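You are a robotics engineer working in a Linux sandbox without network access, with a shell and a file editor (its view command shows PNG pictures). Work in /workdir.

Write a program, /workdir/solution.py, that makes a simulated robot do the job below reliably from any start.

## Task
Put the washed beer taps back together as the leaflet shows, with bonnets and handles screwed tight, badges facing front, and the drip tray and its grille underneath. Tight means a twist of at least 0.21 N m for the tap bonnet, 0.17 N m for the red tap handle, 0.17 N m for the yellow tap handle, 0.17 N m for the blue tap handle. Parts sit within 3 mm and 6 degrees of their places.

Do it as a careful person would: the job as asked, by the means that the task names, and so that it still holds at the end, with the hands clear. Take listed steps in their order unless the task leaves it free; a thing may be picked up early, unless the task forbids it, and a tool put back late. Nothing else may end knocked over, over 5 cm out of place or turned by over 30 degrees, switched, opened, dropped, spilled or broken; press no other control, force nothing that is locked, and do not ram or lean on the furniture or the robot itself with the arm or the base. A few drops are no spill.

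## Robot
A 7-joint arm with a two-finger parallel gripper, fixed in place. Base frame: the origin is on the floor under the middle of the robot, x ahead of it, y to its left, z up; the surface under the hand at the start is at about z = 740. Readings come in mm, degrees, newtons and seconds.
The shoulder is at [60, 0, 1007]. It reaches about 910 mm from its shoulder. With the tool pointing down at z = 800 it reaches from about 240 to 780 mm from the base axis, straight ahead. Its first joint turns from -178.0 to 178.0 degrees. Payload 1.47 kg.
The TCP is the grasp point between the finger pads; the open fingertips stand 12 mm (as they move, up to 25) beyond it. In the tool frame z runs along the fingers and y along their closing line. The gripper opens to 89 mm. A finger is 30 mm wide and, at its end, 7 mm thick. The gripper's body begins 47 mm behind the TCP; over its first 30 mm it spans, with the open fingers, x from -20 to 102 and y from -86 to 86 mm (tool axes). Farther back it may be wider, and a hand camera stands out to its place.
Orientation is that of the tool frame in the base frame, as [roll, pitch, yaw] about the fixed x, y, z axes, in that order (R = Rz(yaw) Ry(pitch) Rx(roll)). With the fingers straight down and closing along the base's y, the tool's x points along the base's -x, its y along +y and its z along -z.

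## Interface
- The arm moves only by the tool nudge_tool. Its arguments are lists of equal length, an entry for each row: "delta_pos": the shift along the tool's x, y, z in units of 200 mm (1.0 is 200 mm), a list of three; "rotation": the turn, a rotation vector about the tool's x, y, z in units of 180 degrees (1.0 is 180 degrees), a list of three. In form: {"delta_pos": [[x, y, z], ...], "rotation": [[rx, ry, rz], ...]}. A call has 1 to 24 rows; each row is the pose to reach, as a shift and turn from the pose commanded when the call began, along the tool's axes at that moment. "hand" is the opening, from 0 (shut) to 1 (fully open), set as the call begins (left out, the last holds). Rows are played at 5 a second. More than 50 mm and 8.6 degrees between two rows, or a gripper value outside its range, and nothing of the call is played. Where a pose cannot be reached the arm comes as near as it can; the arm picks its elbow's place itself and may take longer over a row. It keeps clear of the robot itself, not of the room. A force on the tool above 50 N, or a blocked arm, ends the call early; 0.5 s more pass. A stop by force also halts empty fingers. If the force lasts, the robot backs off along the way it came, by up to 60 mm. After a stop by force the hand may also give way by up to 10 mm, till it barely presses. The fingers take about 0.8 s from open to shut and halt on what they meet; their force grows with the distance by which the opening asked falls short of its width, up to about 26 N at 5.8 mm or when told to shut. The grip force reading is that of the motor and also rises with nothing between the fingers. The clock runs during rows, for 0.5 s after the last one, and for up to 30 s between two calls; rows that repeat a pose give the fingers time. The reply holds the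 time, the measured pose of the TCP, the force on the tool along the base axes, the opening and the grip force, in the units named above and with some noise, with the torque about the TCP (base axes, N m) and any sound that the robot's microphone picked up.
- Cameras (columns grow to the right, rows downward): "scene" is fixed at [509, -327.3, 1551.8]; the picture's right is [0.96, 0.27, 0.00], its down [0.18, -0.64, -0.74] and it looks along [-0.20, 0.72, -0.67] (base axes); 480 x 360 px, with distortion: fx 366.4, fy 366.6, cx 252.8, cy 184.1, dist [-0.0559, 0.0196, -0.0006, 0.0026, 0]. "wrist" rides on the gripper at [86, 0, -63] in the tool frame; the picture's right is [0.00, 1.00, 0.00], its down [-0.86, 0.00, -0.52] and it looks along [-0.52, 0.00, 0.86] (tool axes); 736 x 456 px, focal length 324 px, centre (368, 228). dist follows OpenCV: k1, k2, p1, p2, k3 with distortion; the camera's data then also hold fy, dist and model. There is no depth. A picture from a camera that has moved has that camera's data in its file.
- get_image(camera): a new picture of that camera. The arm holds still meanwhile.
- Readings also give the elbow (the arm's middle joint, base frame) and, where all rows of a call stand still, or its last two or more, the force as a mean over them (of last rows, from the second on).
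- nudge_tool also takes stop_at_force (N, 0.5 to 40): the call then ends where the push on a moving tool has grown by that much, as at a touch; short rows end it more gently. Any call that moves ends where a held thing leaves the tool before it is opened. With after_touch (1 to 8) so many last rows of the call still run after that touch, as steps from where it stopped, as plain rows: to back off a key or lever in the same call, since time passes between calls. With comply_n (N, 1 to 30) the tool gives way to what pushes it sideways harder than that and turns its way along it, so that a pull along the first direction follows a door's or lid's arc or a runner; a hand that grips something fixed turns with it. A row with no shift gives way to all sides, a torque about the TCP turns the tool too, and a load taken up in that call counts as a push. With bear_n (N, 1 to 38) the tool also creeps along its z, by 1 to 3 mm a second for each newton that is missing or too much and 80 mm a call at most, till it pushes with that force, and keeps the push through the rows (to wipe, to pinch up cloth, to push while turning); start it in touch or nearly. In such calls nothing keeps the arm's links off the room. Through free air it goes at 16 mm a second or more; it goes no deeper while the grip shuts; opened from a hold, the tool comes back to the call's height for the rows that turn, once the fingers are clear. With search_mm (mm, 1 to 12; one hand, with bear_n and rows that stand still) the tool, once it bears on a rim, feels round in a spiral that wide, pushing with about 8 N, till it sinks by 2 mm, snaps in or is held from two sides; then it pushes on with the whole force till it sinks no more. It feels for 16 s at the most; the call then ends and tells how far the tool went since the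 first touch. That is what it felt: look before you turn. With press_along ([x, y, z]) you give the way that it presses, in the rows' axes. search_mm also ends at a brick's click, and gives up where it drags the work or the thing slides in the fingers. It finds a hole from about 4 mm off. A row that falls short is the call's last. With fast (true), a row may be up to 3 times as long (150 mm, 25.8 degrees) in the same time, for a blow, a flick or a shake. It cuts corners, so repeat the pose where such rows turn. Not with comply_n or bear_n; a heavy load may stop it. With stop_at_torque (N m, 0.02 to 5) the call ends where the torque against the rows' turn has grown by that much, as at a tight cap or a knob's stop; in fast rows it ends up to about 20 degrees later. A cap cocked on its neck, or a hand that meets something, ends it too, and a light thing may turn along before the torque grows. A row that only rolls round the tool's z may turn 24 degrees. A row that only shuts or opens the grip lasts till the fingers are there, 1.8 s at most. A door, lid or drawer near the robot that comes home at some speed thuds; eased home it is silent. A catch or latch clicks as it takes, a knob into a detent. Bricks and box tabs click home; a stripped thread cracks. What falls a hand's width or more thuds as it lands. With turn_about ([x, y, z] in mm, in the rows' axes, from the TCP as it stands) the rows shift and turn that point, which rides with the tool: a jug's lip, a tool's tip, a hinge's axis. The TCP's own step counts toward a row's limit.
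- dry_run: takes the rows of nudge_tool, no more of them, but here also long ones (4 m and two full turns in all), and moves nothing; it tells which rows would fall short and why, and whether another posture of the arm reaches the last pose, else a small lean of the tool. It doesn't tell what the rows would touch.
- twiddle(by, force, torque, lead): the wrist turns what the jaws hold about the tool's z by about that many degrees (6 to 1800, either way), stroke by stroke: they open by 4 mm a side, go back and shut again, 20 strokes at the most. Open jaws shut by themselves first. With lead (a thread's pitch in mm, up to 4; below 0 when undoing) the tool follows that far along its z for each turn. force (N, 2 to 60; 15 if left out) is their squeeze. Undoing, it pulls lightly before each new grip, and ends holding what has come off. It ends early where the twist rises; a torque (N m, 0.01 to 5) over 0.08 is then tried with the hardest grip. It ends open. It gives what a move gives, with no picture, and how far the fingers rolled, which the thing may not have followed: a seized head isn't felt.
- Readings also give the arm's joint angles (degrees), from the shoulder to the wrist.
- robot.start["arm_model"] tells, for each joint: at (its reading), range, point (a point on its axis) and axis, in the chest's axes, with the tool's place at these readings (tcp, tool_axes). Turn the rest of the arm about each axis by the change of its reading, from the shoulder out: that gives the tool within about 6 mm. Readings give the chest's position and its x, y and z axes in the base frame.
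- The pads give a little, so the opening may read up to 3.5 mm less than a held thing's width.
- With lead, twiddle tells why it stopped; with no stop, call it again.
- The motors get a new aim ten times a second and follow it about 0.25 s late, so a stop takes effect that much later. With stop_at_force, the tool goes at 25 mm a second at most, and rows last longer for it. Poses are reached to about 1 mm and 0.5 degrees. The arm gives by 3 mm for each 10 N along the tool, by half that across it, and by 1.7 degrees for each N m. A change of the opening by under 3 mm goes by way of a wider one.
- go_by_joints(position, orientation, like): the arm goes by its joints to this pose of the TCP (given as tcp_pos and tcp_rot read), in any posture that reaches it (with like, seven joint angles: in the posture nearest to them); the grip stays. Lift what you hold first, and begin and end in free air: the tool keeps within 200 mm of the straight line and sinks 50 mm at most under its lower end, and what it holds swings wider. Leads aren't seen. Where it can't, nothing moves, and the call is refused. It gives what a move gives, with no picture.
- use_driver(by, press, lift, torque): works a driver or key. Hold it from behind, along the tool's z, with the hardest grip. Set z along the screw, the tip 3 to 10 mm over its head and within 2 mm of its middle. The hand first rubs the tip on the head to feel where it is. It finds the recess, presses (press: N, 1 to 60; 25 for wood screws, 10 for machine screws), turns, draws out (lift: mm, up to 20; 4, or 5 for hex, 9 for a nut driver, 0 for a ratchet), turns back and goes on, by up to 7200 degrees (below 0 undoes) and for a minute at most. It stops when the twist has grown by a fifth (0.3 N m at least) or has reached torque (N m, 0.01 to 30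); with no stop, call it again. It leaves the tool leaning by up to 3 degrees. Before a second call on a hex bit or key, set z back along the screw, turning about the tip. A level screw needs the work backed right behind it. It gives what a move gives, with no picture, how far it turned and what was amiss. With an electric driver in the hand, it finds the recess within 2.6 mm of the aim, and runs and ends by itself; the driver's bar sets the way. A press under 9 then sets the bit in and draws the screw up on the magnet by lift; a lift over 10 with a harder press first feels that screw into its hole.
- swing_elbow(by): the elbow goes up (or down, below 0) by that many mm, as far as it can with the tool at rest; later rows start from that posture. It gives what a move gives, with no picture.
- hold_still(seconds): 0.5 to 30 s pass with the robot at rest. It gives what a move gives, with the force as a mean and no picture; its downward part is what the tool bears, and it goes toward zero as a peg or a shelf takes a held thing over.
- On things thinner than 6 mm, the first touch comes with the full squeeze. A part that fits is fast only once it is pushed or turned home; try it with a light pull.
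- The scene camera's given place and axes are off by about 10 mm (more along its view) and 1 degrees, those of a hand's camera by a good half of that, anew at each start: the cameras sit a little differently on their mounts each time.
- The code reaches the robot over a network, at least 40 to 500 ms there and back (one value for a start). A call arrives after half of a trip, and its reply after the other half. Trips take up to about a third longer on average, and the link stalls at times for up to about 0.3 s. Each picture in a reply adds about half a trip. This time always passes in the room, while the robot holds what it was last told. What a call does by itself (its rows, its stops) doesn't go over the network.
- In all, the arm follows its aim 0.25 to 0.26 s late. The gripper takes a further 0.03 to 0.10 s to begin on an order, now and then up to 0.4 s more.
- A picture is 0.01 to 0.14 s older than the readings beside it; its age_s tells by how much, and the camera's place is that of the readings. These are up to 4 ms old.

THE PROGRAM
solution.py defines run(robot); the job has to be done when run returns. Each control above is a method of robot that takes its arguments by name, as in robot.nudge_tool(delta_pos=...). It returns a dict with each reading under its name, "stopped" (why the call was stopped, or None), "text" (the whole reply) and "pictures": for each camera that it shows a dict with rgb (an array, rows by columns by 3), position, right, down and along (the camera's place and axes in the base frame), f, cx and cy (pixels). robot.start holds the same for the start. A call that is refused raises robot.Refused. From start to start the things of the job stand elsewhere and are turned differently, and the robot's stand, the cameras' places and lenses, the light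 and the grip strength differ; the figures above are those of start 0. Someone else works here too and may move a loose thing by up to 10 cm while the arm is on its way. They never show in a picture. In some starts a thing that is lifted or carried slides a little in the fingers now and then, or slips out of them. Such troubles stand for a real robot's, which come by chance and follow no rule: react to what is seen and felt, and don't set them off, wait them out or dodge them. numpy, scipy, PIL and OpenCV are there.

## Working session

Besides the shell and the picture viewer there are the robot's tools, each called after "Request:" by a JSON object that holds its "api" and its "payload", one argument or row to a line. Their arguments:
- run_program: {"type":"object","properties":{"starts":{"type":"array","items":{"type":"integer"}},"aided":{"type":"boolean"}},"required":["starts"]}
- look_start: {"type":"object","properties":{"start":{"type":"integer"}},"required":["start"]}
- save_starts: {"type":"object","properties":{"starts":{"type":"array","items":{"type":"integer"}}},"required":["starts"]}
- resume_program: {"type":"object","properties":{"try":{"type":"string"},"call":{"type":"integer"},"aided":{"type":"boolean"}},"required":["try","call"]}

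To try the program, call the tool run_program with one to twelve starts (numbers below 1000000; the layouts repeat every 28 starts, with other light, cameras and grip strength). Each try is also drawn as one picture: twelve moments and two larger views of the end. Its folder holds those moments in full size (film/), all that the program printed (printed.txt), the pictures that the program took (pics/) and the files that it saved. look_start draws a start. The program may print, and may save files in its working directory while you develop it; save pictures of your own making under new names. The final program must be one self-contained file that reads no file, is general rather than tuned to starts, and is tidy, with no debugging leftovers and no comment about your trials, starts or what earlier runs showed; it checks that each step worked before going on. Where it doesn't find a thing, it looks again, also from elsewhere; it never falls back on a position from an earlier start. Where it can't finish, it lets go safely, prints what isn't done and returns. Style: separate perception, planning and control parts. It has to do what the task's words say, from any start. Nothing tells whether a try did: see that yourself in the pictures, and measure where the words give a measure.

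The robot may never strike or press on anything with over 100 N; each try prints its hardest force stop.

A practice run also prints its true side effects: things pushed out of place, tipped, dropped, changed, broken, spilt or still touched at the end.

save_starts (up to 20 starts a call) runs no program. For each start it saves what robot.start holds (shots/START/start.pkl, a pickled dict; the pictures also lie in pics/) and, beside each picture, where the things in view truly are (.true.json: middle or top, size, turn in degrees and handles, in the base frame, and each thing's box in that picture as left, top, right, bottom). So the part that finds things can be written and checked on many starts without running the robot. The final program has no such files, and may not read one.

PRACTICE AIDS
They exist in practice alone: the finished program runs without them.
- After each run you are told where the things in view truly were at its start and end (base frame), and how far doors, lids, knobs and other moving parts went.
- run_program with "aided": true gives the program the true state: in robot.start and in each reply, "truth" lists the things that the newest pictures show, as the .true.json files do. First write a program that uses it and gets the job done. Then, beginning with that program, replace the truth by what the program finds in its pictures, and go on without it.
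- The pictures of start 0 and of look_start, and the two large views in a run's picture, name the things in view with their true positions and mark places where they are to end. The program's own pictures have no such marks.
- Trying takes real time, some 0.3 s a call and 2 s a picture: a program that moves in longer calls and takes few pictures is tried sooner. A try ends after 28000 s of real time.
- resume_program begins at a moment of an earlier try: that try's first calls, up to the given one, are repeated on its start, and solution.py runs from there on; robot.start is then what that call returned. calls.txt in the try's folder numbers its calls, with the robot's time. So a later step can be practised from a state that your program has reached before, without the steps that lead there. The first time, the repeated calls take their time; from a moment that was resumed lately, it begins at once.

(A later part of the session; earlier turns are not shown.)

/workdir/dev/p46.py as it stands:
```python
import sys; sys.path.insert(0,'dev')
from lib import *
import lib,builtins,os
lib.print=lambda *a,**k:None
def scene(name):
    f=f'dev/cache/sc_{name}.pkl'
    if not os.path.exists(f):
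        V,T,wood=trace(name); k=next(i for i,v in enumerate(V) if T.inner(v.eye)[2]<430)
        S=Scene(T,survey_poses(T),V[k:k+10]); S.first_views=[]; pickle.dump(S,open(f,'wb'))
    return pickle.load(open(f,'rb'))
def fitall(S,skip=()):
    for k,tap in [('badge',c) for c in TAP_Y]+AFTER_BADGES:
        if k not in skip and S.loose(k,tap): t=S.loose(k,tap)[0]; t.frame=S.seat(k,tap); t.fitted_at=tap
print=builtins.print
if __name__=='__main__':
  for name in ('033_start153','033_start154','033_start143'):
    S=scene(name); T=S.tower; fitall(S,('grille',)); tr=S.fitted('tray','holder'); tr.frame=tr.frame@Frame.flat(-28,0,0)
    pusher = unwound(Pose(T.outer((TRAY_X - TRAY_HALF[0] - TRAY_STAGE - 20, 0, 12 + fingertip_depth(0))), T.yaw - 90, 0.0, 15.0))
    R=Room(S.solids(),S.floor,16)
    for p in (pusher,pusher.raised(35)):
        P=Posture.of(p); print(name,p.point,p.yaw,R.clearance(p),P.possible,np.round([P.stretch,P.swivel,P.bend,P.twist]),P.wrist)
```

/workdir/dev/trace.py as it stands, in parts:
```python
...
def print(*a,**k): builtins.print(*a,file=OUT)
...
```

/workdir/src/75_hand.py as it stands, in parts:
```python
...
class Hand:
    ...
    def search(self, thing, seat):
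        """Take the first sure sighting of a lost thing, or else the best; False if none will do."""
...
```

```bash
cd /workdir; cat src/65_grips.py; cat dev/x8.py
```

```text
# ======================================================================================
# Planning: how to hold the things
# ======================================================================================

WIDTH = {"washer": 19.0, "seal": 19.0, "collar": 19.0, "bonnet": 30.0, "handle": 25.0, "badge": 58.0,
         "tray": TRAY_WALL, "grille": 2 * FIN_HALF[1]}
PLAY = {"washer": 12.0, "seal": 12.0, "collar": 12.0, "bonnet": 12.0, "handle": 14.0, "badge": 10.0,
        "tray": 20.0, "grille": 18.0}
HOVER = {"washer": 24.0, "seal": 24.0, "collar": 24.0, "bonnet": 34.0, "handle": 36.0, "badge": 55.0,
         "tray": 38.0, "grille": 32.0}
PITCHES = {"ring": (0, -10, -20, -30, -40, -44, -48, -51, -54, -58, -62), "bonnet": (0, -8, -16, -24, -34, -45, -55, -62),
           "handle": (0, -8, -16, -24, -32, -40, -50), "badge": (-30, -20, -40, -10, -50, -60), "tray": (0,),
           "grille": (-55, -50, -60)}
TURNING_PITCHES = (-62, -55, -45, -30, 0, 12, 20, 28, 36)
PAD_HALF, TIP_LIFT, TRAY_STAGE = 15.0, 1.5, 28.0


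@dataclass
class Grip:
    """Where the tool shuts on a thing, how wide and from how high it comes, and what speaks against it.

    After a rough grip, it is not known how the thing sits in the fingers.
    """
    pose: Pose
    opening: float
    hover: float
    cost: float = 0.0
    rough: bool = False


def pinch(point, yaw, pitch, width, along=0.0):
    """The pose with a point between the fingertips' edges, so far along them from their middles."""
    axes = Pose(point, yaw, pitch).axes
    return unwound(Pose(point - fingertip_depth(width) * axes[:, 2] - along * axes[:, 0], yaw, pitch))


def lowest_fingertip(pose, width):
    corners = [(x, y, fingertip_depth(width)) for x in (-PAD_HALF, PAD_HALF) for y in (-width / 2 - 7, width / 2 + 7)]
    return pose.frame.outer(corners)[:, 2].min()


def faces_robot(frame):
    """Whether a frame's -x side is the one that is nearer to the robot."""
    return abs(wrap(frame.yaw - azimuth(frame.origin))) < 90


def ring_grips(thing, pitch, cramped):
    width, opening, hover = WIDTH[thing.kind], WIDTH[thing.kind] + PLAY[thing.kind], HOVER[thing.kind]
    slope = np.radians(max(abs(pitch), 0.1))
    from_corner = np.clip(1.6 / np.tan(slope) - 0.9, 0.0, PAD_HALF)
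    ways = [(TIP_LIFT, from_corner - PAD_HALF, opening, 0.0)]
    if cramped:
        ways = [(TIP_LIFT, from_corner - PAD_HALF, width + 7, 1.5),
                (PLATE_TOP + TIP_LIFT, from_corner - PAD_HALF, opening - 3, 14.0 - HEIGHT[thing.kind])]
        ways += [(TIP_LIFT, along, opening - 3, 1.0) for along in (-10.0, 10.0) if pitch == 0]
    return [Grip(pinch(thing.frame.outer((lift + from_corner * np.sin(slope)) * UP), yaw, pitch, width, along),
                 wide, hover - 10 * cramped, cost)
            for lift, along, wide, cost in ways for yaw in range(0, 360, 5 if cramped else 10)]


def knob_grips(thing, pitch, cramped):
    """For a handle that stands, or a bonnet on either of its ends."""
    kind, width = thing.kind, WIDTH[thing.kind]
    height = {"bonnet": max(12.0, 5.0 + PAD_HALF * np.sin(np.radians(abs(pitch)))), "handle": 62.0}[kind]
    point = thing.middle + (height - HEIGHT[kind] / 2) * UP
    return [Grip(pinch(point, yaw, pitch, width), width + PLAY[kind] - 5 * cramped, HOVER[kind] - 10 * cramped, 1.5 * cramped)
            for yaw in range(0, 360, 10)]


def badge_grips(thing, pitch, cramped):
    """Across the disc, from the side of its face; if cramped, also along a slanted diameter."""
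    level = pinch(np.zeros(3), 180, pitch, WIDTH["badge"])
    level = level.shifted(7.0 * level.axes[:, 2]).frame
    return [Grip(unwound(Pose.of(thing.frame @ Frame(BADGE_CENTRE * UP, turn_by([slant, 0, 0])) @ level, 0.0)),
                 WIDTH["badge"] + PLAY["badge"], HOVER["badge"] - 25 * cramped, 0.05 * abs(slant) + 0.02 * abs(pitch + 30))
            for slant in (range(-40, 41, 10) if cramped else [0])]


def pan_grips(thing, pitch, cramped):
    """The tray by its front wall, the grille by one of its fins."""
    kind, frame, width = thing.kind, thing.frame, WIDTH[thing.kind]
    opening = width + PLAY[kind] - 10 * cramped
    if not faces_robot(frame):
        frame = frame @ Frame.flat(0, 0, 0, 180)
    if kind == "tray":
        wall = frame.outer((TRAY_WALL / 2 - TRAY_HALF[0], 0, 8.0))
        return [Grip(pinch(wall, frame.yaw + turn, pitch, width), opening, HOVER[kind]) for turn in (-90, 90)]
    corners = [frame.outer((-6, y, GRILLE_TOP + TIP_LIFT)) for y in (-FIN_Y, FIN_Y)]
    return [Grip(replace(pinch(corner, frame.yaw - 180, pitch, width, -PAD_HALF), bent_up=True), opening, HOVER[kind])
            for corner in corners]


def lying_grips(thing, pitch, cramped):
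    """Across a thing that lies on its side, leaning along it, with the pads' low corners beside it."""
    kind, width = thing.kind, WIDTH[thing.kind]
    spot = thing.frame.outer({"handle": 64.0, "badge": BADGE_CENTRE}.get(kind, HEIGHT[kind] / 2) * UP)
    rise = {"handle": 11.5, "badge": BADGE_HALF}.get(kind, width / 2) - TIP_LIFT
    slope, side = np.radians(max(abs(pitch), 0.1)), np.copysign(1.0, pitch)
    ahead, behind = min(rise / np.tan(slope), 2 * PAD_HALF * np.cos(slope)), rise * np.tan(slope)
    lifts = [0.0] + [lift for lift in (3.5, 7.0) if cramped and lift < rise - 0.5]
    slants, tilt = [0], np.eye(3)
    if kind == "badge":
        slants = range(-45, 46, 15)
        tilt = Rotation.align_vectors([np.sign(thing.frame.axes[2, 0]) * thing.frame.axes[:, 0]], [UP])[0].as_matrix()
    found = []
    for slant, end, lift in product(slants, (0, 180), lifts):
        yaw = bearing(thing.axis @ tilt) + slant + end
        level = pinch((lift - rise) * UP - side * (ahead - behind) / 2 * heading(yaw), yaw, pitch, width, side * PAD_HALF)
        found.append(Grip(unwound(Pose.of(Frame(spot, tilt) @ level.frame, 0.0)), width + 14 - 7 * cramped,
                          2 * rise + 18 - 8 * cramped, 0.4 * lift + 0.04 * abs(slant) + 1.5 * cramped))
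    return found


def grips(thing, pitch, cramped=False):
    """Ways to hold a thing with this pitch; if cramped, ways that need less room."""
    if thing.lying:
        return lying_grips(thing, pitch, cramped)
    kinds = {"bonnet": knob_grips, "handle": knob_grips, "badge": badge_grips, "tray": pan_grips, "grille": pan_grips}
    return kinds.get(thing.kind, ring_grips)(thing, pitch, cramped)


# ======================================================================================
# Planning: how to bring the things to their seats
# ======================================================================================

YAW_STEP, LONGEST_STROKE, SHORTEST_STROKE = 10, 180, 50
ENOUGH, STEEPEST = 7.0, 66.0
TIPPING_LEAN, TIPPING_COST, TURNING_COST, NO_PLAN = 16, 18.0, 40.0, 100.0


@dataclass
class Placing:
    """A tool pose with the part on its seat, and how far it can be screwed from there."""
    pose: Pose
    score: float
    stroke: float = 0.0


def for_a_while(items, seconds):
    """The items, for as long as the work on them has taken no more than so many seconds."""
    end = time.process_time() + seconds
    return takewhile(lambda _: time.process_time() < end, items)


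def hold_of(thing, pose):
    """A thing's frame in the tool's frame.

    The pads square a round thing. Of a ring's two like ends, the one at the hand is its top.
    """
    held = replace(thing, frame=pose.frame.inverse() @ thing.frame)
    if thing.kind in RINGS + SCREWED and abs(held.axis[1]) < 0.9:
        held = held.pointing(held.axis * [1, 0, 1])
    return (held.reversed if thing.kind in RINGS and held.axis[2] > 0 else held).frame


def seating(seat, held, bent_up=False):
    """The tool pose that puts a held thing on a seat."""
    return unwound(Pose.of(seat @ held.inverse(), 0.0, bent_up))


def lean_at(seat, held):
    """How far from upright the tool is when it puts a held thing on a seat."""
    return np.degrees(np.arccos(np.clip(-(seat @ held.inverse()).axes[2, 2], -1.0, 1.0)))


def entry_height(kind):
    """How far over its seat a part is brought before it is lowered."""
    return {"badge": 32.0, "tray": 26.0, "grille": 22.0}.get(kind, STUD_TOP + 17.0 - SEAT[kind])


def plan_placing(scene, thing, tap, pose):
    """The best way to seat a thing that the tool holds from this pose, or None."""
    kind, held, seat = thing.kind, hold_of(thing, pose), scene.seat(thing.kind, tap)
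    room = Room(scene.solids(thing, None if kind == "badge" else tap), scene.floor, WIDTH[kind] + PLAY[kind] / 2)
    if lean_at(seat, held) > STEEPEST:
        return None

    def clearance(seated):
        return min(ENOUGH, room.clearance(*(seated.raised(share * entry_height(kind)) for share in (0, 0.5, 1))))

    if kind in ("badge", "tray", "grille"):
        flip = 180.0 * (kind != "badge" and not faces_robot(thing.frame))
        seat = seat @ Frame.flat(-TRAY_STAGE * (kind == "tray"), 0, 0, flip)
        options = [Placing(seated, clearance(seated)) for seated in (seating(seat, held, bent) for bent in (pose.bent_up, True))]
        return next((option for option in options if option.score > -1.5), None)

    middle = seating(seat, held)
    middle = middle.turned_about(seat.origin, azimuth(seat.origin) - 180 - middle.yaw)
    poses = [middle.turned_about(seat.origin, turn) for turn in range(170, -171, -YAW_STEP)]
    gaps = np.array([clearance(seated) for seated in poses])
    options = []
    for first, seated in enumerate(poses):
        if gaps[first] > 0.5:
            options.append(Placing(seated, gaps[first] - 0.004 * abs(seated.yaw - pose.yaw) - 6.0 * (kind in SCREWED)))
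        for stroke in range(SHORTEST_STROKE, LONGEST_STROKE + 1, YAW_STEP) if kind in SCREWED else ():
            swept = gaps[first:first + stroke // YAW_STEP + 1]
            if len(swept) > stroke // YAW_STEP and swept.min() > 1.0:
                off_middle = abs(seated.yaw - stroke / 2 - middle.yaw)
                options.append(Placing(seated, swept.min() / 2 + 0.025 * stroke - 0.002 * off_middle, stroke))
    return max(options, key=lambda option: option.score, default=None)


def lean_cost(thing, pitch):
    if thing.lying or thing.kind in ("badge", "grille"):
        return 0.0
    return (0.12 if thing.kind in SCREWED else 0.06) * abs(pitch)


def free_grips(scene, thing, pitch, cramped, either_bend=False):
    """The grips with this pitch that nothing is in the way of, the best first."""
    solids, found = scene.solids(thing) + thing.solids[1:] * (thing.kind == "badge"), []
    room = lru_cache(lambda opening: Room(solids, scene.floor, opening))
    for grip in grips(thing, pitch, cramped):
        if either_bend and postured(grip.pose) is not grip.pose:
            grip = replace(grip, pose=postured(grip.pose), cost=grip.cost + 3.0)
        gap = room(grip.opening).clearance(*(grip.pose.raised(share * grip.hover) for share in (0, 0.5, 1.1)))
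        if gap > 0.3 and lowest_fingertip(grip.pose, WIDTH[thing.kind]) > scene.floor + 0.3:
            posture = Posture.of(grip.pose)
            strain = 0.004 * abs(posture.twist + 60) + 0.1 * max(posture.stretch - 620, 0)
            squeeze = max(ENOUGH - gap, 0) + 0.05 * np.clip(20 - room(grip.opening).headroom(grip.pose), 0, 30)
            misses = sum(abs(wrap(missed.yaw - grip.pose.yaw, 180)) < 2 * near and abs(missed.pitch - grip.pose.pitch) < near
                         for missed in thing.missed_grips for near in (1, 12))
            found.append(replace(grip, cost=grip.cost + squeeze + strain + lean_cost(thing, pitch) + 4.0 * misses))
    return sorted(found, key=lambda grip: grip.cost)


def plan_transfer(scene, thing, tap):
    """The best grip for taking a loose thing straight to its seat, or None."""
    kind, best = thing.kind, None
    if thing.overturned:
        return None
    for cramped in (False, True):
        for pitch in TURNING_PITCHES if thing.lying else PITCHES["ring" if kind in RINGS else kind]:
            if best and best.cost < lean_cost(thing, pitch) + 1.0 + 4.0 * cramped:
                break
            alike = not thing.lying and kind in RINGS + SCREWED
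            for grip in free_grips(scene, thing, pitch, cramped)[:1 if alike else None]:
                placing = plan_placing(scene, thing, tap, grip.pose)
                if placing:
                    grip.cost += max(ENOUGH - placing.score, 0) / 2 + 3.0 * (placing.pose.bent_up != grip.pose.bent_up)
                    best = grip if best is None or grip.cost < best.cost else best
    return best


def plan_regrip(scene, thing, tap):
    """The best way to take hold of a part that is on its stud, and to turn it if it is screwed; or None."""
    options = []
    for pitch in PITCHES["ring"][:2] if thing.kind in RINGS else PITCHES[thing.kind][:5]:
        placing = plan_placing(scene, thing, tap, grips(thing, pitch)[0].pose)
        if placing and (placing.stroke or thing.kind in RINGS):
            options.append(replace(placing, score=placing.score - 1.5 * lean_cost(thing, pitch)))
    return max(options, key=lambda option: option.score, default=None)


def plan_pusher(scene, tray):
    """The pose from which the shut fingertips push the tray home; it leans away from the spouts."""
    tower, room = scene.tower, Room(scene.solids(tray), scene.floor, 0.0)
    start = tower.outer((TRAY_X - TRAY_HALF[0] - TRAY_STAGE - 20, 0, 12 + fingertip_depth(0)))
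    poses = [unwound(Pose(start, tower.yaw - 90, pitch, 15.0)) for pitch in (0, -12, 12, -20, 20, -28, 28)]
    return max(poses, key=lambda pose: min(1.0, room.clearance(pose, pose.raised(35), pose.shifted(33 * tower.axes[:, 0]))))


def plan_badges(scene):
    """The order of the badges in which they are least in each other's way."""
    @lru_cache
    def cost(colour, before):
        supposed = scene
        for other in before:
            for badge in supposed.loose("badge", other):
                supposed, _ = supposed.supposing(badge, scene.seat("badge", other), other)
        grip = next((plan_transfer(supposed, badge, colour) for badge in supposed.loose("badge", colour)), None)
        return grip.cost if grip else NO_PLAN

    return min(permutations(TAP_Y), key=lambda order: sum(cost(colour, frozenset(order[:i])) ** 2 for i, colour in enumerate(order)))


def bench_poses(thing, held):
    """Tool poses over the origin at which a held thing can be let go, those that overturn it last.

    A badge may also be stood on its foot, leaning so that it will tip onto its back.
    """
    upright, found = np.degrees(np.arctan2(-held.axes[0, 2], -held.axes[2, 2])), []
    for turn in (0, 90, -90, 180) + (TIPPING_LEAN, -TIPPING_LEAN) * (thing.kind == "badge"):
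        tool = Pose(np.zeros(3), 0.0, wrap(upright + turn))
        rest = replace(thing, frame=tool.frame @ held)
        stable = {"badge": abs(turn) == 90 or rest.tipping, "handle": rest.axis[2] > -0.5, "bonnet": True}
        if stable.get(thing.kind, rest.lying or rest.axis[2] > 0) and -64 < tool.pitch < 45:
            balls = np.vstack([solid.balls(2.0) for solid in rest.solids])
            found.append((rest.overturned, tool.shifted(-rest.middle * [1, 1, 0] - np.min(balls[:, 2] - balls[:, 3]) * UP)))
    return [tool for _, tool in sorted(found, key=lambda entry: entry[0])]


def stopovers(scene, thing, held):
    """Tool poses at which a held thing is set down in its rack or on the bench."""
    if thing.kind == "badge":
        slots = [slot @ Frame.flat(0, 0, 0, flip) for slot in scene.free_slots(thing) for flip in (0, 180)]
        yield from (seating(slot, held) for slot in slots if lean_at(slot, held) < 80)
    for tool, spot, yaw in product(bench_poses(thing, held), scene.free_spots(thing), range(0, 360, 30)):
        yield unwound(tool.shifted(spot).turned_about(spot, azimuth(spot) - 180 + yaw))


def onward_cost(scene, thing, tap):
    """What it takes to get a thing from a stopover to its seat. To be turned over, it needs a flat grip."""
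    if thing.tipping:
        return TIPPING_COST
    if thing.overturned:
        flat = free_grips(scene, thing, min(TURNING_PITCHES), False, either_bend=True)
        turning = (grip for grip in flat if len(bench_poses(thing, hold_of(thing, grip.pose))) > 1)
        return next((TURNING_COST + grip.cost for grip in turning), NO_PLAN)
    grip = plan_transfer(scene, thing, tap)
    return grip.cost if grip else NO_PLAN


def plan_stopover(scene, thing, tap, pose):
    """Where to set a held thing down, scored by how easily it then gets to its seat; or None."""
    held, options = hold_of(thing, pose), []
    load = [solid.within(held) for solid in thing.body if thing.kind in PANS]
    room = Room(scene.solids(thing), scene.floor, WIDTH[thing.kind] + 8, load)
    for rest in for_a_while(stopovers(scene, thing, held), 8.0):
        rest = postured(replace(rest, bent_up=pose.bent_up))
        gap = room.clearance(*(rest.raised(rise) for rise in (0.5, 20, 40)))
        if gap > 0.5:
            cost = onward_cost(*scene.supposing(thing, rest.frame @ held), tap) + 2.0 * (rest.bent_up != pose.bent_up)
            options.append(Placing(rest, min(gap - ENOUGH, 0) - cost))
            if options[-1].score > -9.0 or sum(option.score > -NO_PLAN for option in options) > 3:
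                break
    return max(options, key=lambda option: option.score, default=None)


def plan_detour(scene, thing, tap):
    """A grip for moving or turning a thing that can't be taken straight to its seat, or None."""
    options, tried = [], 6 if thing.kind == "badge" else 2 if thing.lying else 1
    for cramped, pitch in for_a_while(product((False, True), TURNING_PITCHES), 45.0):
        for grip in for_a_while(free_grips(scene, thing, pitch, cramped, either_bend=True)[:tried], 8.0):
            stopover = plan_stopover(scene, thing, tap, grip.pose)
            options += [replace(grip, cost=grip.cost - stopover.score)] if stopover else []
        if any(grip.cost < TIPPING_COST for grip in options):
            break
    return min(options, key=lambda grip: grip.cost, default=None)


def plan_clearing(scene, thing, _tap):
    """A rough grip for taking a thing that has rolled into a tight place into the open, or None."""
    if not thing.lying or thing.kind not in RINGS + SCREWED:
        return None
    options, long = [], thing.kind == "handle"
    for shift, turn in product((15, 30, 45) if long else [0], [0] if long else range(15, 180, 15)):
        change = thing.pivot @ Frame(-shift * thing.axis, turn_z(turn)) @ thing.pivot.inverse()
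        supposed = scene.supposing(thing, change @ thing.frame)
        across = np.abs(heading(turn)) @ (WIDTH[thing.kind], HEIGHT[thing.kind], 0)
        options += [replace(grip, cost=grip.cost + 0.05 * abs(wrap(turn, 90)) + 0.05 * shift, rough=True)
                    for cramped, pitch in product((False, True), TURNING_PITCHES)
                    for grip in free_grips(*supposed, pitch, cramped, either_bend=True) if grip.opening > across + 6]
    return min(options, key=lambda grip: grip.cost, default=None)



# ---- dev experiment: put parts into awkward poses on purpose, then let the normal code recover ----
RNG=[None]; FORCE=[0]; NORACK=[False]
def lay(hand,thing,tap,want,spots=None):
    arm,scene,rng=hand.arm,hand.scene,RNG[0]
    pitches=(28,36,-62,-55) if thing.kind=='badge' else (-62,)
    for pitch in pitches:
      for grip in free_grips(scene,thing,pitch,False,thing.lying)[:4]:
        held=hold_of(thing,grip.pose); room=Room(scene.solids(thing),scene.floor,WIDTH[thing.kind]+8,[s.within(held) for s in thing.body] if spots else [])
        tools=[t for t in bench_poses(thing,held) if want(replace(thing,frame=t.frame@held))]
        rests=[postured(unwound(t.shifted(s).turned_about(s,azimuth(s)-180+y))) for t in tools for s in spots or scene.free_spots(thing)[:2] for y in range(0,360,15)]
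        rests=[r for r in rests if room.clearance(r.raised(3),r.raised(20),r.raised(40))>1]
        if rests:
            rest=rests[rng.integers(len(rests))]
            hand.travel(grip.pose.raised(grip.hover),grip.opening)
            if not scene.in_place(thing,arm.look()) and not thing.lying: print('SETUP not in place'); return False
            hand.grasp(thing,grip); hand.travel(rest.raised(35)); h=hand.lower(rest,5,below=25); hand.release(8); hand.back_off()
            thing.frame=rest.frame@held
            note(arm,f'SETUP {thing.name} at {scene.tower.inner(thing.middle)} axis {thing.axis} pitch {pitch}/{rest.pitch:.0f} up {rest.bent_up} h {h:.1f}')
            return True
    print('SETUP impossible',thing.name); return False
def toss(hand,kind,tap):
    arm,scene=hand.arm,hand.scene
    hand.fetch(kind,tap); thing=hand.thing; spot=scene.free_spots(thing)[0]
    hand.travel(Pose(spot+75*UP,azimuth(spot)-180+RNG[0].uniform(-120,120),25.0)); hand.release(10); arm.move(arm.aim.raised(60)); hand.perch=arm.aim
    note(arm,f'SETUP tipped {thing.name}'); scene.lose(thing)
_pt,_pd,_fs,_do=plan_transfer,plan_detour,Scene.free_slots,do_step
def plan_transfer(s,t,tap): return None if FORCE[0] is t else _pt(s,t,tap)
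def plan_detour(s,t,tap):
    if FORCE[0] is t: return None
    t0=time.process_time(); g=_pd(s,t,tap); print('   DETOUR',t.name,t.axis,t.overturned,g and (round(g.pose.pitch),g.pose.bent_up,round(g.cost)),f'{time.process_time()-t0:.0f}s'); return g
Scene.free_slots=lambda s,b:[] if NORACK[0] else _fs(s,b)
_la=Hand.lay_aside
def lay_aside(self): FORCE[0]=0; note(self.arm,'LAY ASIDE'); _la(self)
Hand.lay_aside=lay_aside
_sd=Hand.set_down
def set_down(self,tap):
    t=self.thing
    try: _sd(self,tap)
    finally: note(self.arm,f'SET DOWN {self.scene.tower.inner(t.middle)} axis {t.axis}')
Hand.set_down=set_down
DONE=set()
def do_step(hand,kind,tap):
    scene,arm=hand.scene,hand.arm; HAND[0]=hand
    if RNG[0] is None: RNG[0]=np.random.default_rng(int(abs(scene.tower.origin[0])*100))
    rng=RNG[0]; NORACK[0]=False
    if (kind,tap) not in DONE and scene.loose(kind,tap):
        DONE.add((kind,tap)); thing=scene.loose(kind,tap)[0]; TAG[0]='setup'
        plate=[scene.tower.outer((x,y,4.8)) for x in (-135,-100) for y in (-50,0,40)]
        try:
            if kind=='badge' and tap!='yellow': toss(hand,kind,tap); NORACK[0]=tap=='red'
            elif tap=='red' and kind in ('washer','collar'):
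                if lay(hand,thing,tap,(lambda r:r.lying) if kind=='collar' else (lambda r:True),plate if kind=='washer' else None):
                    scene.lose(thing); FORCE[0]=thing if kind=='collar' else 0
            elif tap=='red' and kind=='bonnet':
                mode=rng.integers(3)
                if lay(hand,thing,tap,lambda r:r.lying,plate if mode==0 else None):
                    if mode==1: hand.look_again(thing); lay(hand,thing,tap,lambda r:r.overturned)
                    scene.lose(thing); FORCE[0]=thing if mode==2 else 0
            elif tap=='red' and kind=='handle':
                if lay(hand,thing,tap,lambda r:r.lying): scene.lose(thing)
        except (Trouble,arm.robot.Refused) as e:
            note(arm,f'SETUP failed {e}'); hand.let_go(e,tap)
    return _do(hand,kind,tap)
```

```bash
cd /workdir; cat dev/p63.py; echo ------; cat dev/p64.py; echo -----; cat dev/trace.py; echo ----; cat dev/v1.py; cat dev/bad2.sh; cat src/20_views.py
```

```text
import sys; sys.path.insert(0,'dev')
from p46 import *
np.set_printoptions(precision=2,suppress=True)
V,T,wood=trace('036_start4'); views=V[12:15]
th=Thing('badge',T,'red'); f,s=max(find_fallen(th,views,T.outer((-141,-338,0))),key=lambda x:x[1]); print(T.inner(f.middle),s)
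for side in (f,f.reversed):
    t=face_tones(side,views,wood); print(side.overturned,t,paints(t),greyness(t))
    for v in views: print('   ',face_tones(side,[v],wood))
------
import sys; sys.path.insert(0,'dev')
from p46 import *
np.set_printoptions(precision=1,suppress=True,linewidth=200)
def load(name,idx):
    D=pickle.load(open(f'runs/{name}/trace.pkl','rb')); m=Mount(); m.error=D['error']; out=[]
    for k in idx:
        e=D['log'][k]; pic=dict(e['pic']); pic['rgb']=cv2.imdecode(pic['rgb'],1); v=View(pic,Frame(e['o'],e['a']),e['opening'],m); v.e=e; out.append(v)
    for v in out: v.refresh()
    return out,Frame(*D['tower']),D['wood']
if __name__=='__main__':
  for name,p,idx in (('036_start176',(-179,-226),(353,354,355,356)),('036_start176',(-279,-345),(360,361,362,363)),('036_start159',(-136,-257),(74,75,76,100)),('036_start159',(-143,-253),(103,104,105,106)),('036_start160',(-216,-346),(107,108,109,136)),('036_start159',(-220,-254),(70,71,72,73))):
    V,T,wood=load(name,idx)
    fits=sorted(find_fallen(Thing('bonnet',T),V[:3],T.outer((*p,0))),key=lambda x:-x[1])
    print(name,[(f.axis@T.axes,round(s,2)) for f,s in fits[:4]])
    f=fits[0][0]
    for v in V: print('    facing',round(unit(f.frame.inner(v.eye)-15*UP)[2],2),'foot',round(bore_contrast(f,[v]),1),'top',round(bore_contrast(f.reversed,[v]),1),'backing',round(backing(v,f.frame,f.shape),2),round(backing(v,f.reversed.frame,f.shape),2))
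-----


# ---- dev tracing ----
import pickle,time,traceback,sys,builtins
LOG=[]; TAG=['']; SC=[None]; PICK=slice(None); _steps=steps; steps=lambda s:_steps(s)[PICK]; OUT=open('log.txt','w',buffering=1)
def print(*a,**k): builtins.print(*a,file=OUT)
np.set_printoptions(precision=1,suppress=True,linewidth=200)
def _look(self):
    r=self.robot.get_image(camera='wrist'); p=r['pictures']['wrist']
    q=dict(p); q['rgb']=cv2.imencode('.png',p['rgb'])[1]
    h=HAND[0]
    LOG.append(dict(pic=q,o=self.tool.origin,a=self.tool.axes,opening=self.opening,q=self.reading['joint angles'],truth=r.get('truth'),tag=TAG[0],t=self.reading['time_s'],
        held=h and h.thing and (h.thing.kind,h.held.origin.copy(),h.held.axes.copy())))
    self.truth=r.get('truth')
    if h and h.thing and self.truth:
        th=h.thing; mid=(self.tool@h.held).outer(HEIGHT[th.kind]/2*UP)
        c=[t for t in self.truth if np.linalg.norm(t['centre']-mid)<25 and th.kind in t['name']]
        if c: t=min(c,key=lambda t:np.linalg.norm(t['centre']-mid)); print('   in hand off',(t['centre']-mid)@self.tool.axes,'tilt',t['tilt'])
    return View(p,self.tool,self.opening,self.mount)
Arm.look=_look
HAND=[None]
def spy(arm,kind,look=True):
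    if look: arm.look()
    c=[t for t in arm.truth or [] if kind in t['name'] and np.linalg.norm((t['centre']-arm.pose.point)[:2])<25 and t['centre'][2]>900]
    print('      spy',[(t['centre'],t['yaw'],t['tilt']) for t in c])
def note(arm,text):
    r=arm.reading
    print(f"   [{len(LOG)}] {r['time_s']:.0f}s",text,'F',r['force'],'Tz',r['ft_torque'][2],'w',r['opening'],r['grasp_force'],(r['stopped'] or '')[8:40])
_play=Arm.play
def play(self,*a,**k):
    try: return _play(self,*a,**k)
    finally:
        for l in self.reading['text'].split('\n'):
            if 'heard' in l.lower() or 'out of reach' in l: print('      SOUND',f"{self.reading['time_s']:.0f}s",l[:200])
Arm.play=play
_fetch=Hand.fetch
def fetch(self,kind,tap):
    TAG[0]=f'{kind} {tap}'; HAND[0]=self; SC[0]=self.scene; print(kind,tap,f"cpu {time.process_time():.0f}"); _fetch(self,kind,tap)
    a=self.arm; note(a,f"holds {self.scene.tower.inner(self.thing.middle)} axis {self.thing.axis} yaw {a.aim.yaw-self.scene.tower.yaw:.0f} pitch {a.aim.pitch:.0f} q {np.round(a.reading['joint angles']).astype(int)}")
Hand.fetch=fetch
_first=first_survey
def first_survey(arm):
    s=_first(arm); SC[0]=s; print('tower',s.tower.origin,round(s.tower.yaw,2),'mount',arm.mount.error,'missing',s.missing()); return s
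_run=run
def run(robot):
    global ARM
    _init=Arm.__init__
    def init(self,robot):
        global ARM; _init(self,robot); ARM=self
    Arm.__init__=init
    try: _run(robot); note(ARM,'END')
    except Exception: print(traceback.format_exc(limit=-4)); note(ARM,'CRASH'); ARM.look()
    finally:
        s=SC[0]
        dump(dict(log=LOG,error=ARM.mount.error,tower=s and (s.tower.origin,s.tower.axes),wood=s and s.wood),open('trace.pkl','wb'))
CALLS=[]
def _wrap(name):
    f=getattr(Arm,name)
    def g(self,*a,**k):
        before=self.aim; r0=self.reading
        try: return f(self,*a,**k)
        finally:
            if self.reading is not r0:
                want=a[0][-1] if name=='play' else self.aim
                CALLS.append((name,self.reading['time_s'],before.point.copy(),want.point.copy(),want.axes,self.tool.origin,self.tool.axes,self.reading['stopped'],len(a[0]) if name=='play' else 0,sorted(k),self.reading['joint angles'],self.reading['force']))
    setattr(Arm,name,g)
for _n in ('play','raise_elbow'): _wrap(_n)
import atexit
_dump=pickle.dump
def dump(o,f): o['calls']=CALLS; _dump(o,f)
----
import sys; sys.path.insert(0,'dev')
from lib import *
V,T,w=trace(sys.argv[1]); show(V,[int(a) for a in sys.argv[4:]],n=int(sys.argv[2]),s=float(sys.argv[3]))
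#!/bin/bash
dev/bad.sh $1 $2 ${3:-112} | grep -v -E "novelties|catches|Setback|again|sighting|inspect|SOUND|grille end|pushed" | awk '/ cpu /{h=$1" "$2":"; next} {if(h&&h!=l){print h; l=h}; h=""; print}' | sed -E 's/ w [0-9.]+( [0-9.]+)? ?$//; s/ pitch -62\/28 up False//; s/\.[0-9]([], ])/\1/g; s/TROUBLE/T/'
# ======================================================================================
# Perception: pictures and the hand camera's calibration
# ======================================================================================

CAMERA_IN_TOOL = np.array([86.0, 0.0, -63.0])


def fingertip_depth(opening):
    """How far the fingertips stand beyond the TCP; the fingers swing on 55 mm links."""
    return float(np.sqrt(55.0 ** 2 - (opening / 2 - 9.0) ** 2) - 30.0)


class Mount:
    """How the hand camera really sits, as a correction of the place that its pictures state."""

    def __init__(self):
        self.error = np.zeros(6)
        self.offsets = []

    def note(self, stated, tool):
        self.offsets.append(stated.origin - tool.outer(CAMERA_IN_TOOL))

    def correct(self, stated, error=None):
        error = self.error if error is None else error
        origin = stated.outer(error[:3]) - np.median(self.offsets, axis=0)
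        return Frame(origin, stated.axes @ turn_by(error[3:]))


class View:
    """A picture of the hand camera, with the tool's pose and opening at that time."""

    def __init__(self, picture, tool, opening, mount):
        self.rgb = np.ascontiguousarray(picture["rgb"], dtype=np.uint8)
        self.smooth = cv2.GaussianBlur(self.rgb.astype(np.float32), (0, 0), 0.6)
        axes = np.array([picture["right"], picture["down"], picture["along"]], float).T
        self.stated = Frame(np.array(picture["position"], float), Rotation.from_matrix(axes).as_matrix())
        self.focal = float(picture["f"])
        self.centre = np.array([picture["cx"], picture["cy"]], float) - 0.5
        self.tool, self.opening, self.mount = tool, opening, mount
        mount.note(self.stated, tool)
        self.refresh()

    def refresh(self):
        self.camera = self.mount.correct(self.stated)
        self.eye = self.camera.origin
        self.clear = self._clear_of_fingers()

    def project(self, points):
        local = self.camera.inner(points)
        return self.centre + self.focal * local[..., :2] / np.maximum(local[..., 2:], 1e-3)

    def rays(self, pixels, camera=None):
        flat = (np.asarray(pixels, float) - self.centre) / self.focal
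        local = np.concatenate([flat, np.ones_like(flat[..., :1])], axis=-1)
        return local @ (camera or self.camera).axes.T

    def on_level(self, pixels, z):
        rays = self.rays(pixels)
        return self.eye + rays * (z - self.eye[2]) / np.minimum(rays[..., 2:], -1e-3)

    def sample(self, image, pixels):
        pixels = np.asarray(pixels, np.float32)
        grid = np.clip(pixels if pixels.ndim == 3 else pixels.reshape(1, -1, 2), -9, 9999)
        values = cv2.remap(image, grid, None, cv2.INTER_LINEAR)
        return values.reshape(pixels.shape[:-1] + image.shape[2:])

    def shows(self, points):
        """Which points lie in the picture and not behind a finger."""
        return self.sample(self.clear, self.project(points)) == 255

    def _clear_of_fingers(self):
        mask = np.full(self.rgb.shape[:2], 255, np.uint8)
        tip, gap = fingertip_depth(self.opening), self.opening / 2
        blocks = [((-1.5, 10.0), (tip + 2, tip - 20)), ((-1.5, 17.0), (tip - 14, tip - 50)),
                  ((-12.0, 43.0), (tip - 44, -60.0))]
        for side in (-1, 1):
            for across, depth in blocks:
                corners = [(x, side * (gap + y), z) for x in (-18, 18) for y in across for z in depth]
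                pixels = self.project(self.tool.outer(corners))
                cv2.fillConvexPoly(mask, cv2.convexHull(np.round(pixels).astype(np.int32)), 0)
        return mask


def calibrate(mount, views):
    """Find the camera's mounting error from features matched between views.

    Returns the number of matches that agree with the result.
    """
    sift = cv2.SIFT_create(nfeatures=2500, contrastThreshold=0.012, enable_precise_upscale=True)
    features = []
    for view in views:
        keys, codes = sift.detectAndCompute(cv2.cvtColor(view.rgb, cv2.COLOR_RGB2GRAY), view.clear)
        features.append((np.array([key.pt for key in keys]), codes))

    def misfit(error, pairs):
        cameras = [mount.correct(view.stated, error) for view in views]
        distances = []
        for i, j, pixels_i, pixels_j in pairs:
            ray_i, ray_j = views[i].rays(pixels_i, cameras[i]), views[j].rays(pixels_j, cameras[j])
            base = cameras[j].origin - cameras[i].origin
            line_i, line_j = np.cross(base, ray_j), np.cross(ray_i, base)
            norm = np.hypot(np.linalg.norm(line_i @ cameras[i].axes[:, :2], axis=1),
                            np.linalg.norm(line_j @ cameras[j].axes[:, :2], axis=1))
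            distances.append(views[i].focal * np.sum(ray_i * line_i, axis=1) / np.maximum(norm, 1e-9))
        return np.concatenate(distances)

    pairs = []
    for i, (pixels_i, codes_i) in enumerate(features):
        for j, (pixels_j, codes_j) in enumerate(features[:i]):
            if min(len(pixels_i), len(pixels_j)) < 10 or np.linalg.norm(views[i].eye - views[j].eye) < 30:
                continue
            found = [a for a, b in cv2.BFMatcher().knnMatch(codes_i, codes_j, k=2)
                     if a.distance < 0.78 * b.distance]
            a, b = pixels_i[[m.queryIdx for m in found]], pixels_j[[m.trainIdx for m in found]]
            near = np.abs(misfit(mount.error, [(i, j, a, b)])) < 18 if found else []
            if np.sum(near) >= 8:
                pairs.append((i, j, a[near], b[near]))
    if not pairs:
        return 0
    for scale in (5.0, 1.5, 0.4):
        mount.error = least_squares(misfit, mount.error, args=(pairs,), loss="cauchy", f_scale=scale).x
    for view in views:
        view.refresh()
    return int(np.sum(np.abs(misfit(mount.error, pairs)) < 0.8))


class Plan:
    """A level grid of points, for looking at a picture as if from straight above."""

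    def __init__(self, frame, x_range, y_range, step):
        self.frame, self.step = frame, step
        self.corner = np.array([x_range[0], y_range[0]], float)
        x, y = np.meshgrid(np.arange(*x_range, step), np.arange(*y_range, step))
        self.local = np.stack([x, y, np.zeros_like(x)], axis=-1)

    def points(self, height):
        return self.frame.outer(self.local + height * UP)

    def draw(self, view, image, height):
        """The image on the grid at this height, and which cells it covers."""
        pixels = view.project(self.points(height))
        return view.sample(image, pixels), view.sample(view.clear, pixels) == 255

    def point(self, column, row, height=0.0):
        return self.frame.outer([*(self.corner + self.step * np.array([column, row])), height])

    def cell(self, point):
        return np.round((self.frame.inner(point)[:2] - self.corner) / self.step).astype(int)


def wood_colour(view, plan, share):
    """The colour of the warmest share of what a view shows of a plan, or None if that is little."""
    rgb, seen = plan.draw(view, view.rgb, 0.0)
    colours = rgb[seen].astype(float)
    if len(colours) < 60:
        return None
    warmth = np.minimum(colours[:, 0], 2 * colours[:, 1] - colours[:, 0] / 2) - colours[:, 2]
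    return np.median(colours[warmth >= np.quantile(warmth, 1 - share)], axis=0)


def against_wood(rgb, wood):
    """Lightness, redness and blueness on a log scale, all zero for the bench's wood."""
    logs = np.log((rgb.astype(np.float32) + 8) / (wood.astype(np.float32) + 8))
    red, green, blue = np.moveaxis(logs, -1, 0)
    return np.stack([logs.mean(axis=-1), red - green, blue - green], axis=-1)


def oddness(tones):
    """Above 1 for what is neither the bench's wood nor a shadow on it."""
    return np.linalg.norm(tones / np.float32([0.6, 0.12, 0.18]), axis=-1)


def ramp(value, low, high):
    return np.clip((value - low) / (high - low), 0.0, 1.0).astype(np.float32)
```

```bash
cd /workdir; for k in washer seal collar badge bonnet handle tray; do echo $k $(grep -h "rests at" runs/03[0-6]*/log.txt 2>/dev/null | grep -w $k | sed -E 's/.*rests at (-?[0-9.]+).*/\1/' | sort -g | awk '{a[NR]=$1} END{print NR, a[1],a[2],a[3],a[4],a[5],"..",a[int(NR/2)],"..",a[NR]}'); done; grep -h "rests at" runs/036_start4/log.txt | head -5; ls dev | tr '\n' ' '
```

```text
washer 0 .. ..
seal 0 .. ..
collar 0 .. ..
badge 0 .. ..
bonnet 0 .. ..
handle 0 .. ..
tray 0 .. ..
   [81] 491s rests at -7.8 off [ 1.1 -0.4] turn 0 F [0.3, -0.1, 0.2] Tz 0.01 w 58.1 27.6 
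   [135] 840s rests at -0.1 off [-0.2  0.1] turn 0 F [-0.2, 0.4, 0.5] Tz -0.01 w 58.4 28.1 in row 5: the force on the tool 
   [137] 867s rests at -0.1 off [0.3 0.1] turn 0 F [-0.5, 0.7, 0.5] Tz -0.01 w 18.4 27.9 in row 7: the force on the tool 
   [139] 893s rests at 0.0 off [0.6 0.3] turn 0 F [-0.3, 0.2, 0.2] Tz -0.01 w 18.2 27.5 in row 6: the force on the tool 
   [141] 917s rests at 0.4 off [0.1 0.2] turn 0 F [-0.2, 0.1, -0.3] Tz 0.02 w 29.0 27.4 in row 6: the force on the tool 
bad.sh bad2.sh base.py brief.sh cache cal.py cam.py common.py e10.py e11.py e12.py e6.py e7.py e8.py e9.py ed.py ends.py fallback_035.py geo.py lib.py p1.py p10.py p11.py p12.py p13.py p14.py p15.py p2.py p20.py p21.py p22.py p23.py p24.py p25.py p26.py p27.py p28.py p29.py p3.py p30.py p31.py p32.py p33.py p34.py p35.py p36.py p37.py p38.py p39.py p4.py p40.py p41.py p42.py p43.py p44.py p45.py p46.py p47.py p48.py p49.py p5.py p50.py p51.py p52.py p53.py p54.py p55.py p56.py p57.py p58.py p59.py p6.py p60.py p61.py p62.py p63.py p64.py p7.py p8.py p9.py q1.py q2.py q3.py run_survey.py short.py t1.py t10.py t11.py t12.py t13.py t2.py t3.py t4.py t5.py t6.py t7.py t8.py t9.py trace.py v1.py v2.py x1.py x2.py x3.py x4.npy x4.py x5.py x6.py x7.py x8.py x9.py 
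```

```bash
cd /workdir; cat > dev/p65.py <<'E'
import glob,re,collections
R=collections.defaultdict(list)
for f in sorted(glob.glob('runs/0[23]*/log.txt')):
    kind=None; L=open(f).read().split('\n')
    for i,l in enumerate(L):
        if ' cpu ' in l: kind=l.split()[0]
        m=re.search(r'rests at (-?[\d.]+)',l)
        if m: R[kind].append((float(m.group(1)),f[5:-8],i))
for k,v in R.items():
    v.sort(); print(k,len(v),v[:5],v[len(v)//2][0],v[-1][0])
E
python3 dev/p65.py; grep -n -B8 -A6 "rests at -7.8" runs/036_start4/log.txt | cut -c1-200; python3 dev/p63.py; python3 dev/v1.py 036_start4 2 0.8 12 13 14 80
```

```text
badge 143 [(-7.8, '036_start4', 33), (-3.3, '025_start1', 15), (-2.8, '036_start176', 27), (-1.7, '036_start176', 13), (-1.6, '028_start121', 32)] 0.0 16.0
bonnet 136 [(-1.8, '036_start176', 455), (-1.4, '033_start150', 44), (-1.1, '028_start112', 203), (-0.8, '028_start124', 160), (-0.8, '034_start164', 106)] 0.5 26.6
collar 136 [(-4.2, '034_start176', 171), (-3.0, '032_start1', 192), (-1.8, '033_start150', 169), (-1.3, '036_start159', 279), (-1.2, '033_start143', 174)] -0.1 15.7
handle 134 [(-5.1, '036_start160', 391), (-2.8, '036_start176', 529), (-2.7, '028_start112', 95), (-2.7, '028_start135', 106), (-1.5, '033_start145', 64)] -0.2 3.3
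tray 48 [(-5.5, '028_start1', 372), (-2.8, '028_start135', 311), (-2.4, '028_start130', 340), (-1.1, '036_start160', 357), (-1.0, '032_start138', 215)] 0.1 7.8
grille 21 [(-3.9, '028_start4', 290), (-3.9, '028_start4', 292), (-3.5, '028_start4', 294), (-3.4, '028_start4', 296), (-3.4, '028_start4', 300)] 1.9 4.4
washer 134 [(-2.4, '036_start147', 189), (-1.6, '028_start135', 205), (-1.5, '036_start160', 181), (-1.4, '033_start143', 91), (-1.1, '032_start121', 126)] 0.0 39.2
seal 130 [(-1.8, '032_start138', 137), (-1.7, '033_start145', 32), (-1.6, '033_start145', 126), (-1.5, '034_start158', 125), (-1.4, '034_start157', 30)] -0.5 23.5
26-badge blue cpu 92
27-      hover [-0.3  0.   0. ] [-0.   0.  -0.8] 0.28
28-      again [-0. -0.  0.] 0.56
29-      hover [0.2 0.7 0. ] [-0.   0.  -0.8] 0.28
30-   [80] 464s miss [ 0.2 -0.1 -0.5] F [-0.3, 0.3, 0.3] Tz -0.01 w 71.9 0.0 
31-   [80] 468s holds [-155.3 -339.8   13.4] axis [-0.7 -0.7  0. ] yaw -329 pitch 28 q [ 101  -11 -131  143   46   23   76] F [0.6, 0.4, -1.3] Tz 0.0 w 58.1 27.6 
32-   in hand off [ 15.   -8.9 -11.8] tilt 161
33-      in fingers (np.float64(20.0), np.float64(-3.0000000000000013)) 0.26 0.41
34:   [81] 491s rests at -7.8 off [ 1.1 -0.4] turn 0 F [0.3, -0.1, 0.2] Tz 0.01 w 58.1 27.6 
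35-   [81] 491s lets go off [ 1.1 -0.4 -7.8] F [0.3, -0.1, 0.2] Tz 0.01 w 58.1 27.6 
36-   [82] 494s inspect blue badge [0.  0.  0.2] support 0.21 F [0.2, -0.5, 0.0] Tz -0.01 w 65.5 0.0 
37-   [84] 516s inspect blue badge [ 0.   0.  -0.1] support 0.16 F [-0.2, -0.2, 0.8] Tz -0.02 w 89.0 0.1 
38-Setback with the badge (blue): it is not in its place.
39-   [84] 516s TROUBLE it is not in its place at [-38.5 -81.8 341.7] F [-0.2, -0.2, 0.8] Tz -0.02 w 89.0 0.1 
40-      spy []
[-140.54 -333.28    4.96] 0.6391304347826087
True [0. 0. 0.] {'red': np.float32(0.0), 'yellow': np.float32(0.0), 'blue': np.float32(0.0)} 0.0
    [0. 0. 0.]
    [0. 0. 0.]
    [0. 0. 0.]
False [-0.17  0.19  0.23] {'red': np.float32(0.0), 'yellow': np.float32(0.0), 'blue': np.float32(0.0)} 0.0
    [0.04 0.15 0.24]
    [-0.17  0.19  0.23]
    [-0.53  0.5   0.17]
```

View /workdir/v/a.png

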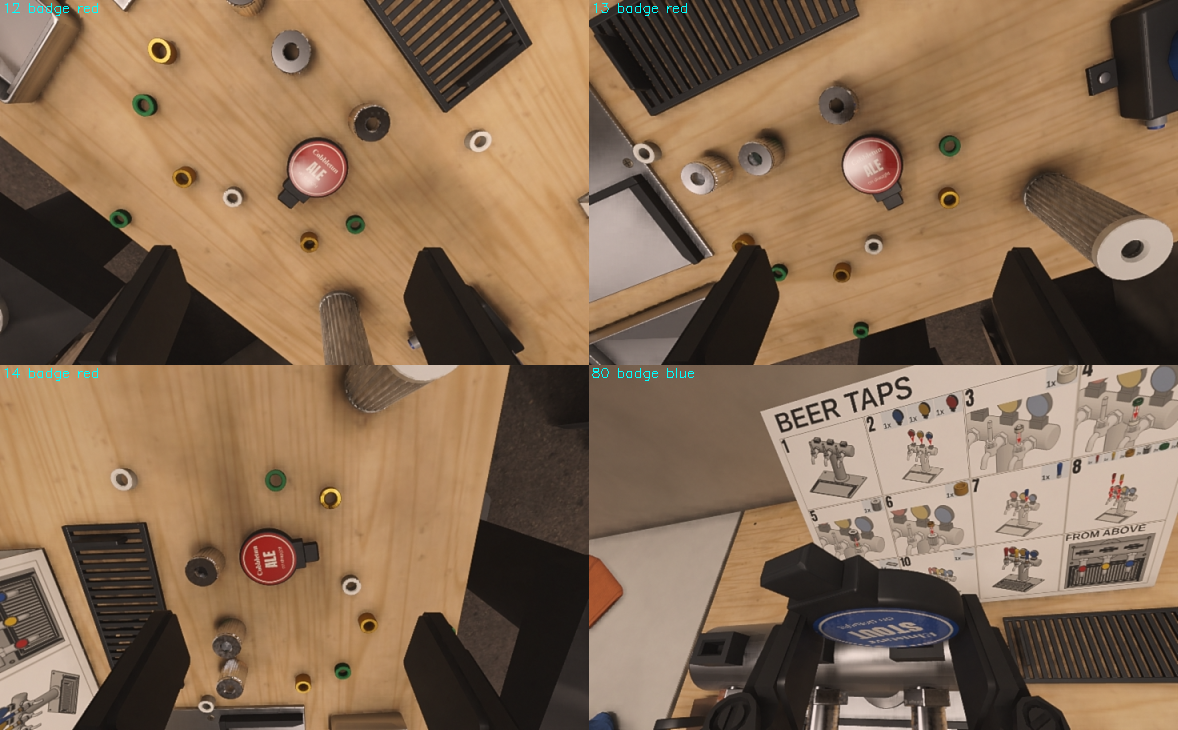

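```bash
cd /workdir; sed -n 1,27p runs/036_start4/log.txt | cut -c1-170;  python3 dev/v1.py 036_start4 3 0.6 72 73 74 75 76 79; cat dev/p46.py | head -40
```

```text
tower [624.7 164.7 740.3] -0.0 mount [-0.4 -0.2  5.8 -0.2 -0.5 -0.3] missing []
badge red cpu 18
      hover [0.5 0.5 0. ] [ 0.  0. -0.] 0.77
   [12] 63s miss [-0.2 -0.   0.6] F [-0.2, 0.0, -0.5] Tz 0.03 w 68.2 0.0 
   [12] 68s holds [-140.6  266.3   45. ] axis [0. 0. 1.] yaw -175 pitch -30 q [ 37  22  14 113 -51  34  85] F [-0.4, -0.5, 0.1] Tz 0.03 w 58.0 27.6 
   [12] 79s SETUP tipped red badge F [-0.9, 0.2, -1.2] Tz 0.01 w 68.0 0.2 
      sighting None 0.76
      novelties [array([-137.5, -330.7]), array([-130.8,  268.6])]
      sighting None 0.74
      sighting None 0.40
badge red cpu 49
      sighting None 0.43
      novelties [array([-137.9, -330.6]), array([-130.8,  268.3])]
      sighting None 0.76
      sighting None 0.35
Setback with the badge (red): it is nowhere to be seen.
   [70] 378s TROUBLE it is nowhere to be seen at [-111.9  260.2  170.6] F [-0.8, -0.1, 0.7] Tz -0.01 w 88.6 0.2 
      spy []
badge blue cpu 86
      hover [ 0.4 -0.3  0. ] [ 0.  0. -0.] 0.76
   [72] 394s miss [-0.2 -0.9 -0.8] F [0.6, 0.2, -0.5] Tz -0.02 w 68.0 0.0 
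   [72] 399s holds [-220.4  259.7   45. ] axis [0. 0. 1.] yaw -174 pitch -30 q [ 86  14 -31 127 -37  27  83] F [0.1, 0.7, -0.6] Tz 0.03 w 58.2 27.3 
   [72] 411s SETUP tipped blue badge F [0.3, -0.4, 0.2] Tz 0.01 w 68.4 0.0 
      sighting (array([-155.3, -339.7,   13.4]), array([-0.7, -0.7,  0. ]), True) 0.72
   [75] 422s found [-155.3 -339.7   13.4] axis [-0.7 -0.7  0. ] F [-0.6, 0.7, 0.2] Tz -0.07 w 88.9 0.0 
badge blue cpu 92
      hover [-0.3  0.   0. ] [-0.   0.  -0.8] 0.28
import sys; sys.path.insert(0,'dev')
from lib import *
import lib,builtins,os
lib.print=lambda *a,**k:None
def scene(name):
    f=f'dev/cache/sc_{name}.pkl'
    if not os.path.exists(f):
        V,T,wood=trace(name); k=next(i for i,v in enumerate(V) if T.inner(v.eye)[2]<430)
        S=Scene(T,survey_poses(T),V[k:k+10]); S.first_views=[]; pickle.dump(S,open(f,'wb'))
    return pickle.load(open(f,'rb'))
def fitall(S,skip=()):
    for k,tap in [('badge',c) for c in TAP_Y]+AFTER_BADGES:
        if k not in skip and S.loose(k,tap): t=S.loose(k,tap)[0]; t.frame=S.seat(k,tap); t.fitted_at=tap
print=builtins.print
if __name__=='__main__':
  for name in ('033_start153','033_start154','033_start143'):
    S=scene(name); T=S.tower; fitall(S,('grille',)); tr=S.fitted('tray','holder'); tr.frame=tr.frame@Frame.flat(-28,0,0)
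    pusher = unwound(Pose(T.outer((TRAY_X - TRAY_HALF[0] - TRAY_STAGE - 20, 0, 12 + fingertip_depth(0))), T.yaw - 90, 0.0, 15.0))
    R=Room(S.solids(),S.floor,16)
    for p in (pusher,pusher.raised(35)):
        P=Posture.of(p); print(name,p.point,p.yaw,R.clearance(p),P.possible,np.round([P.stretch,P.swivel,P.bend,P.twist]),P.wrist)
```

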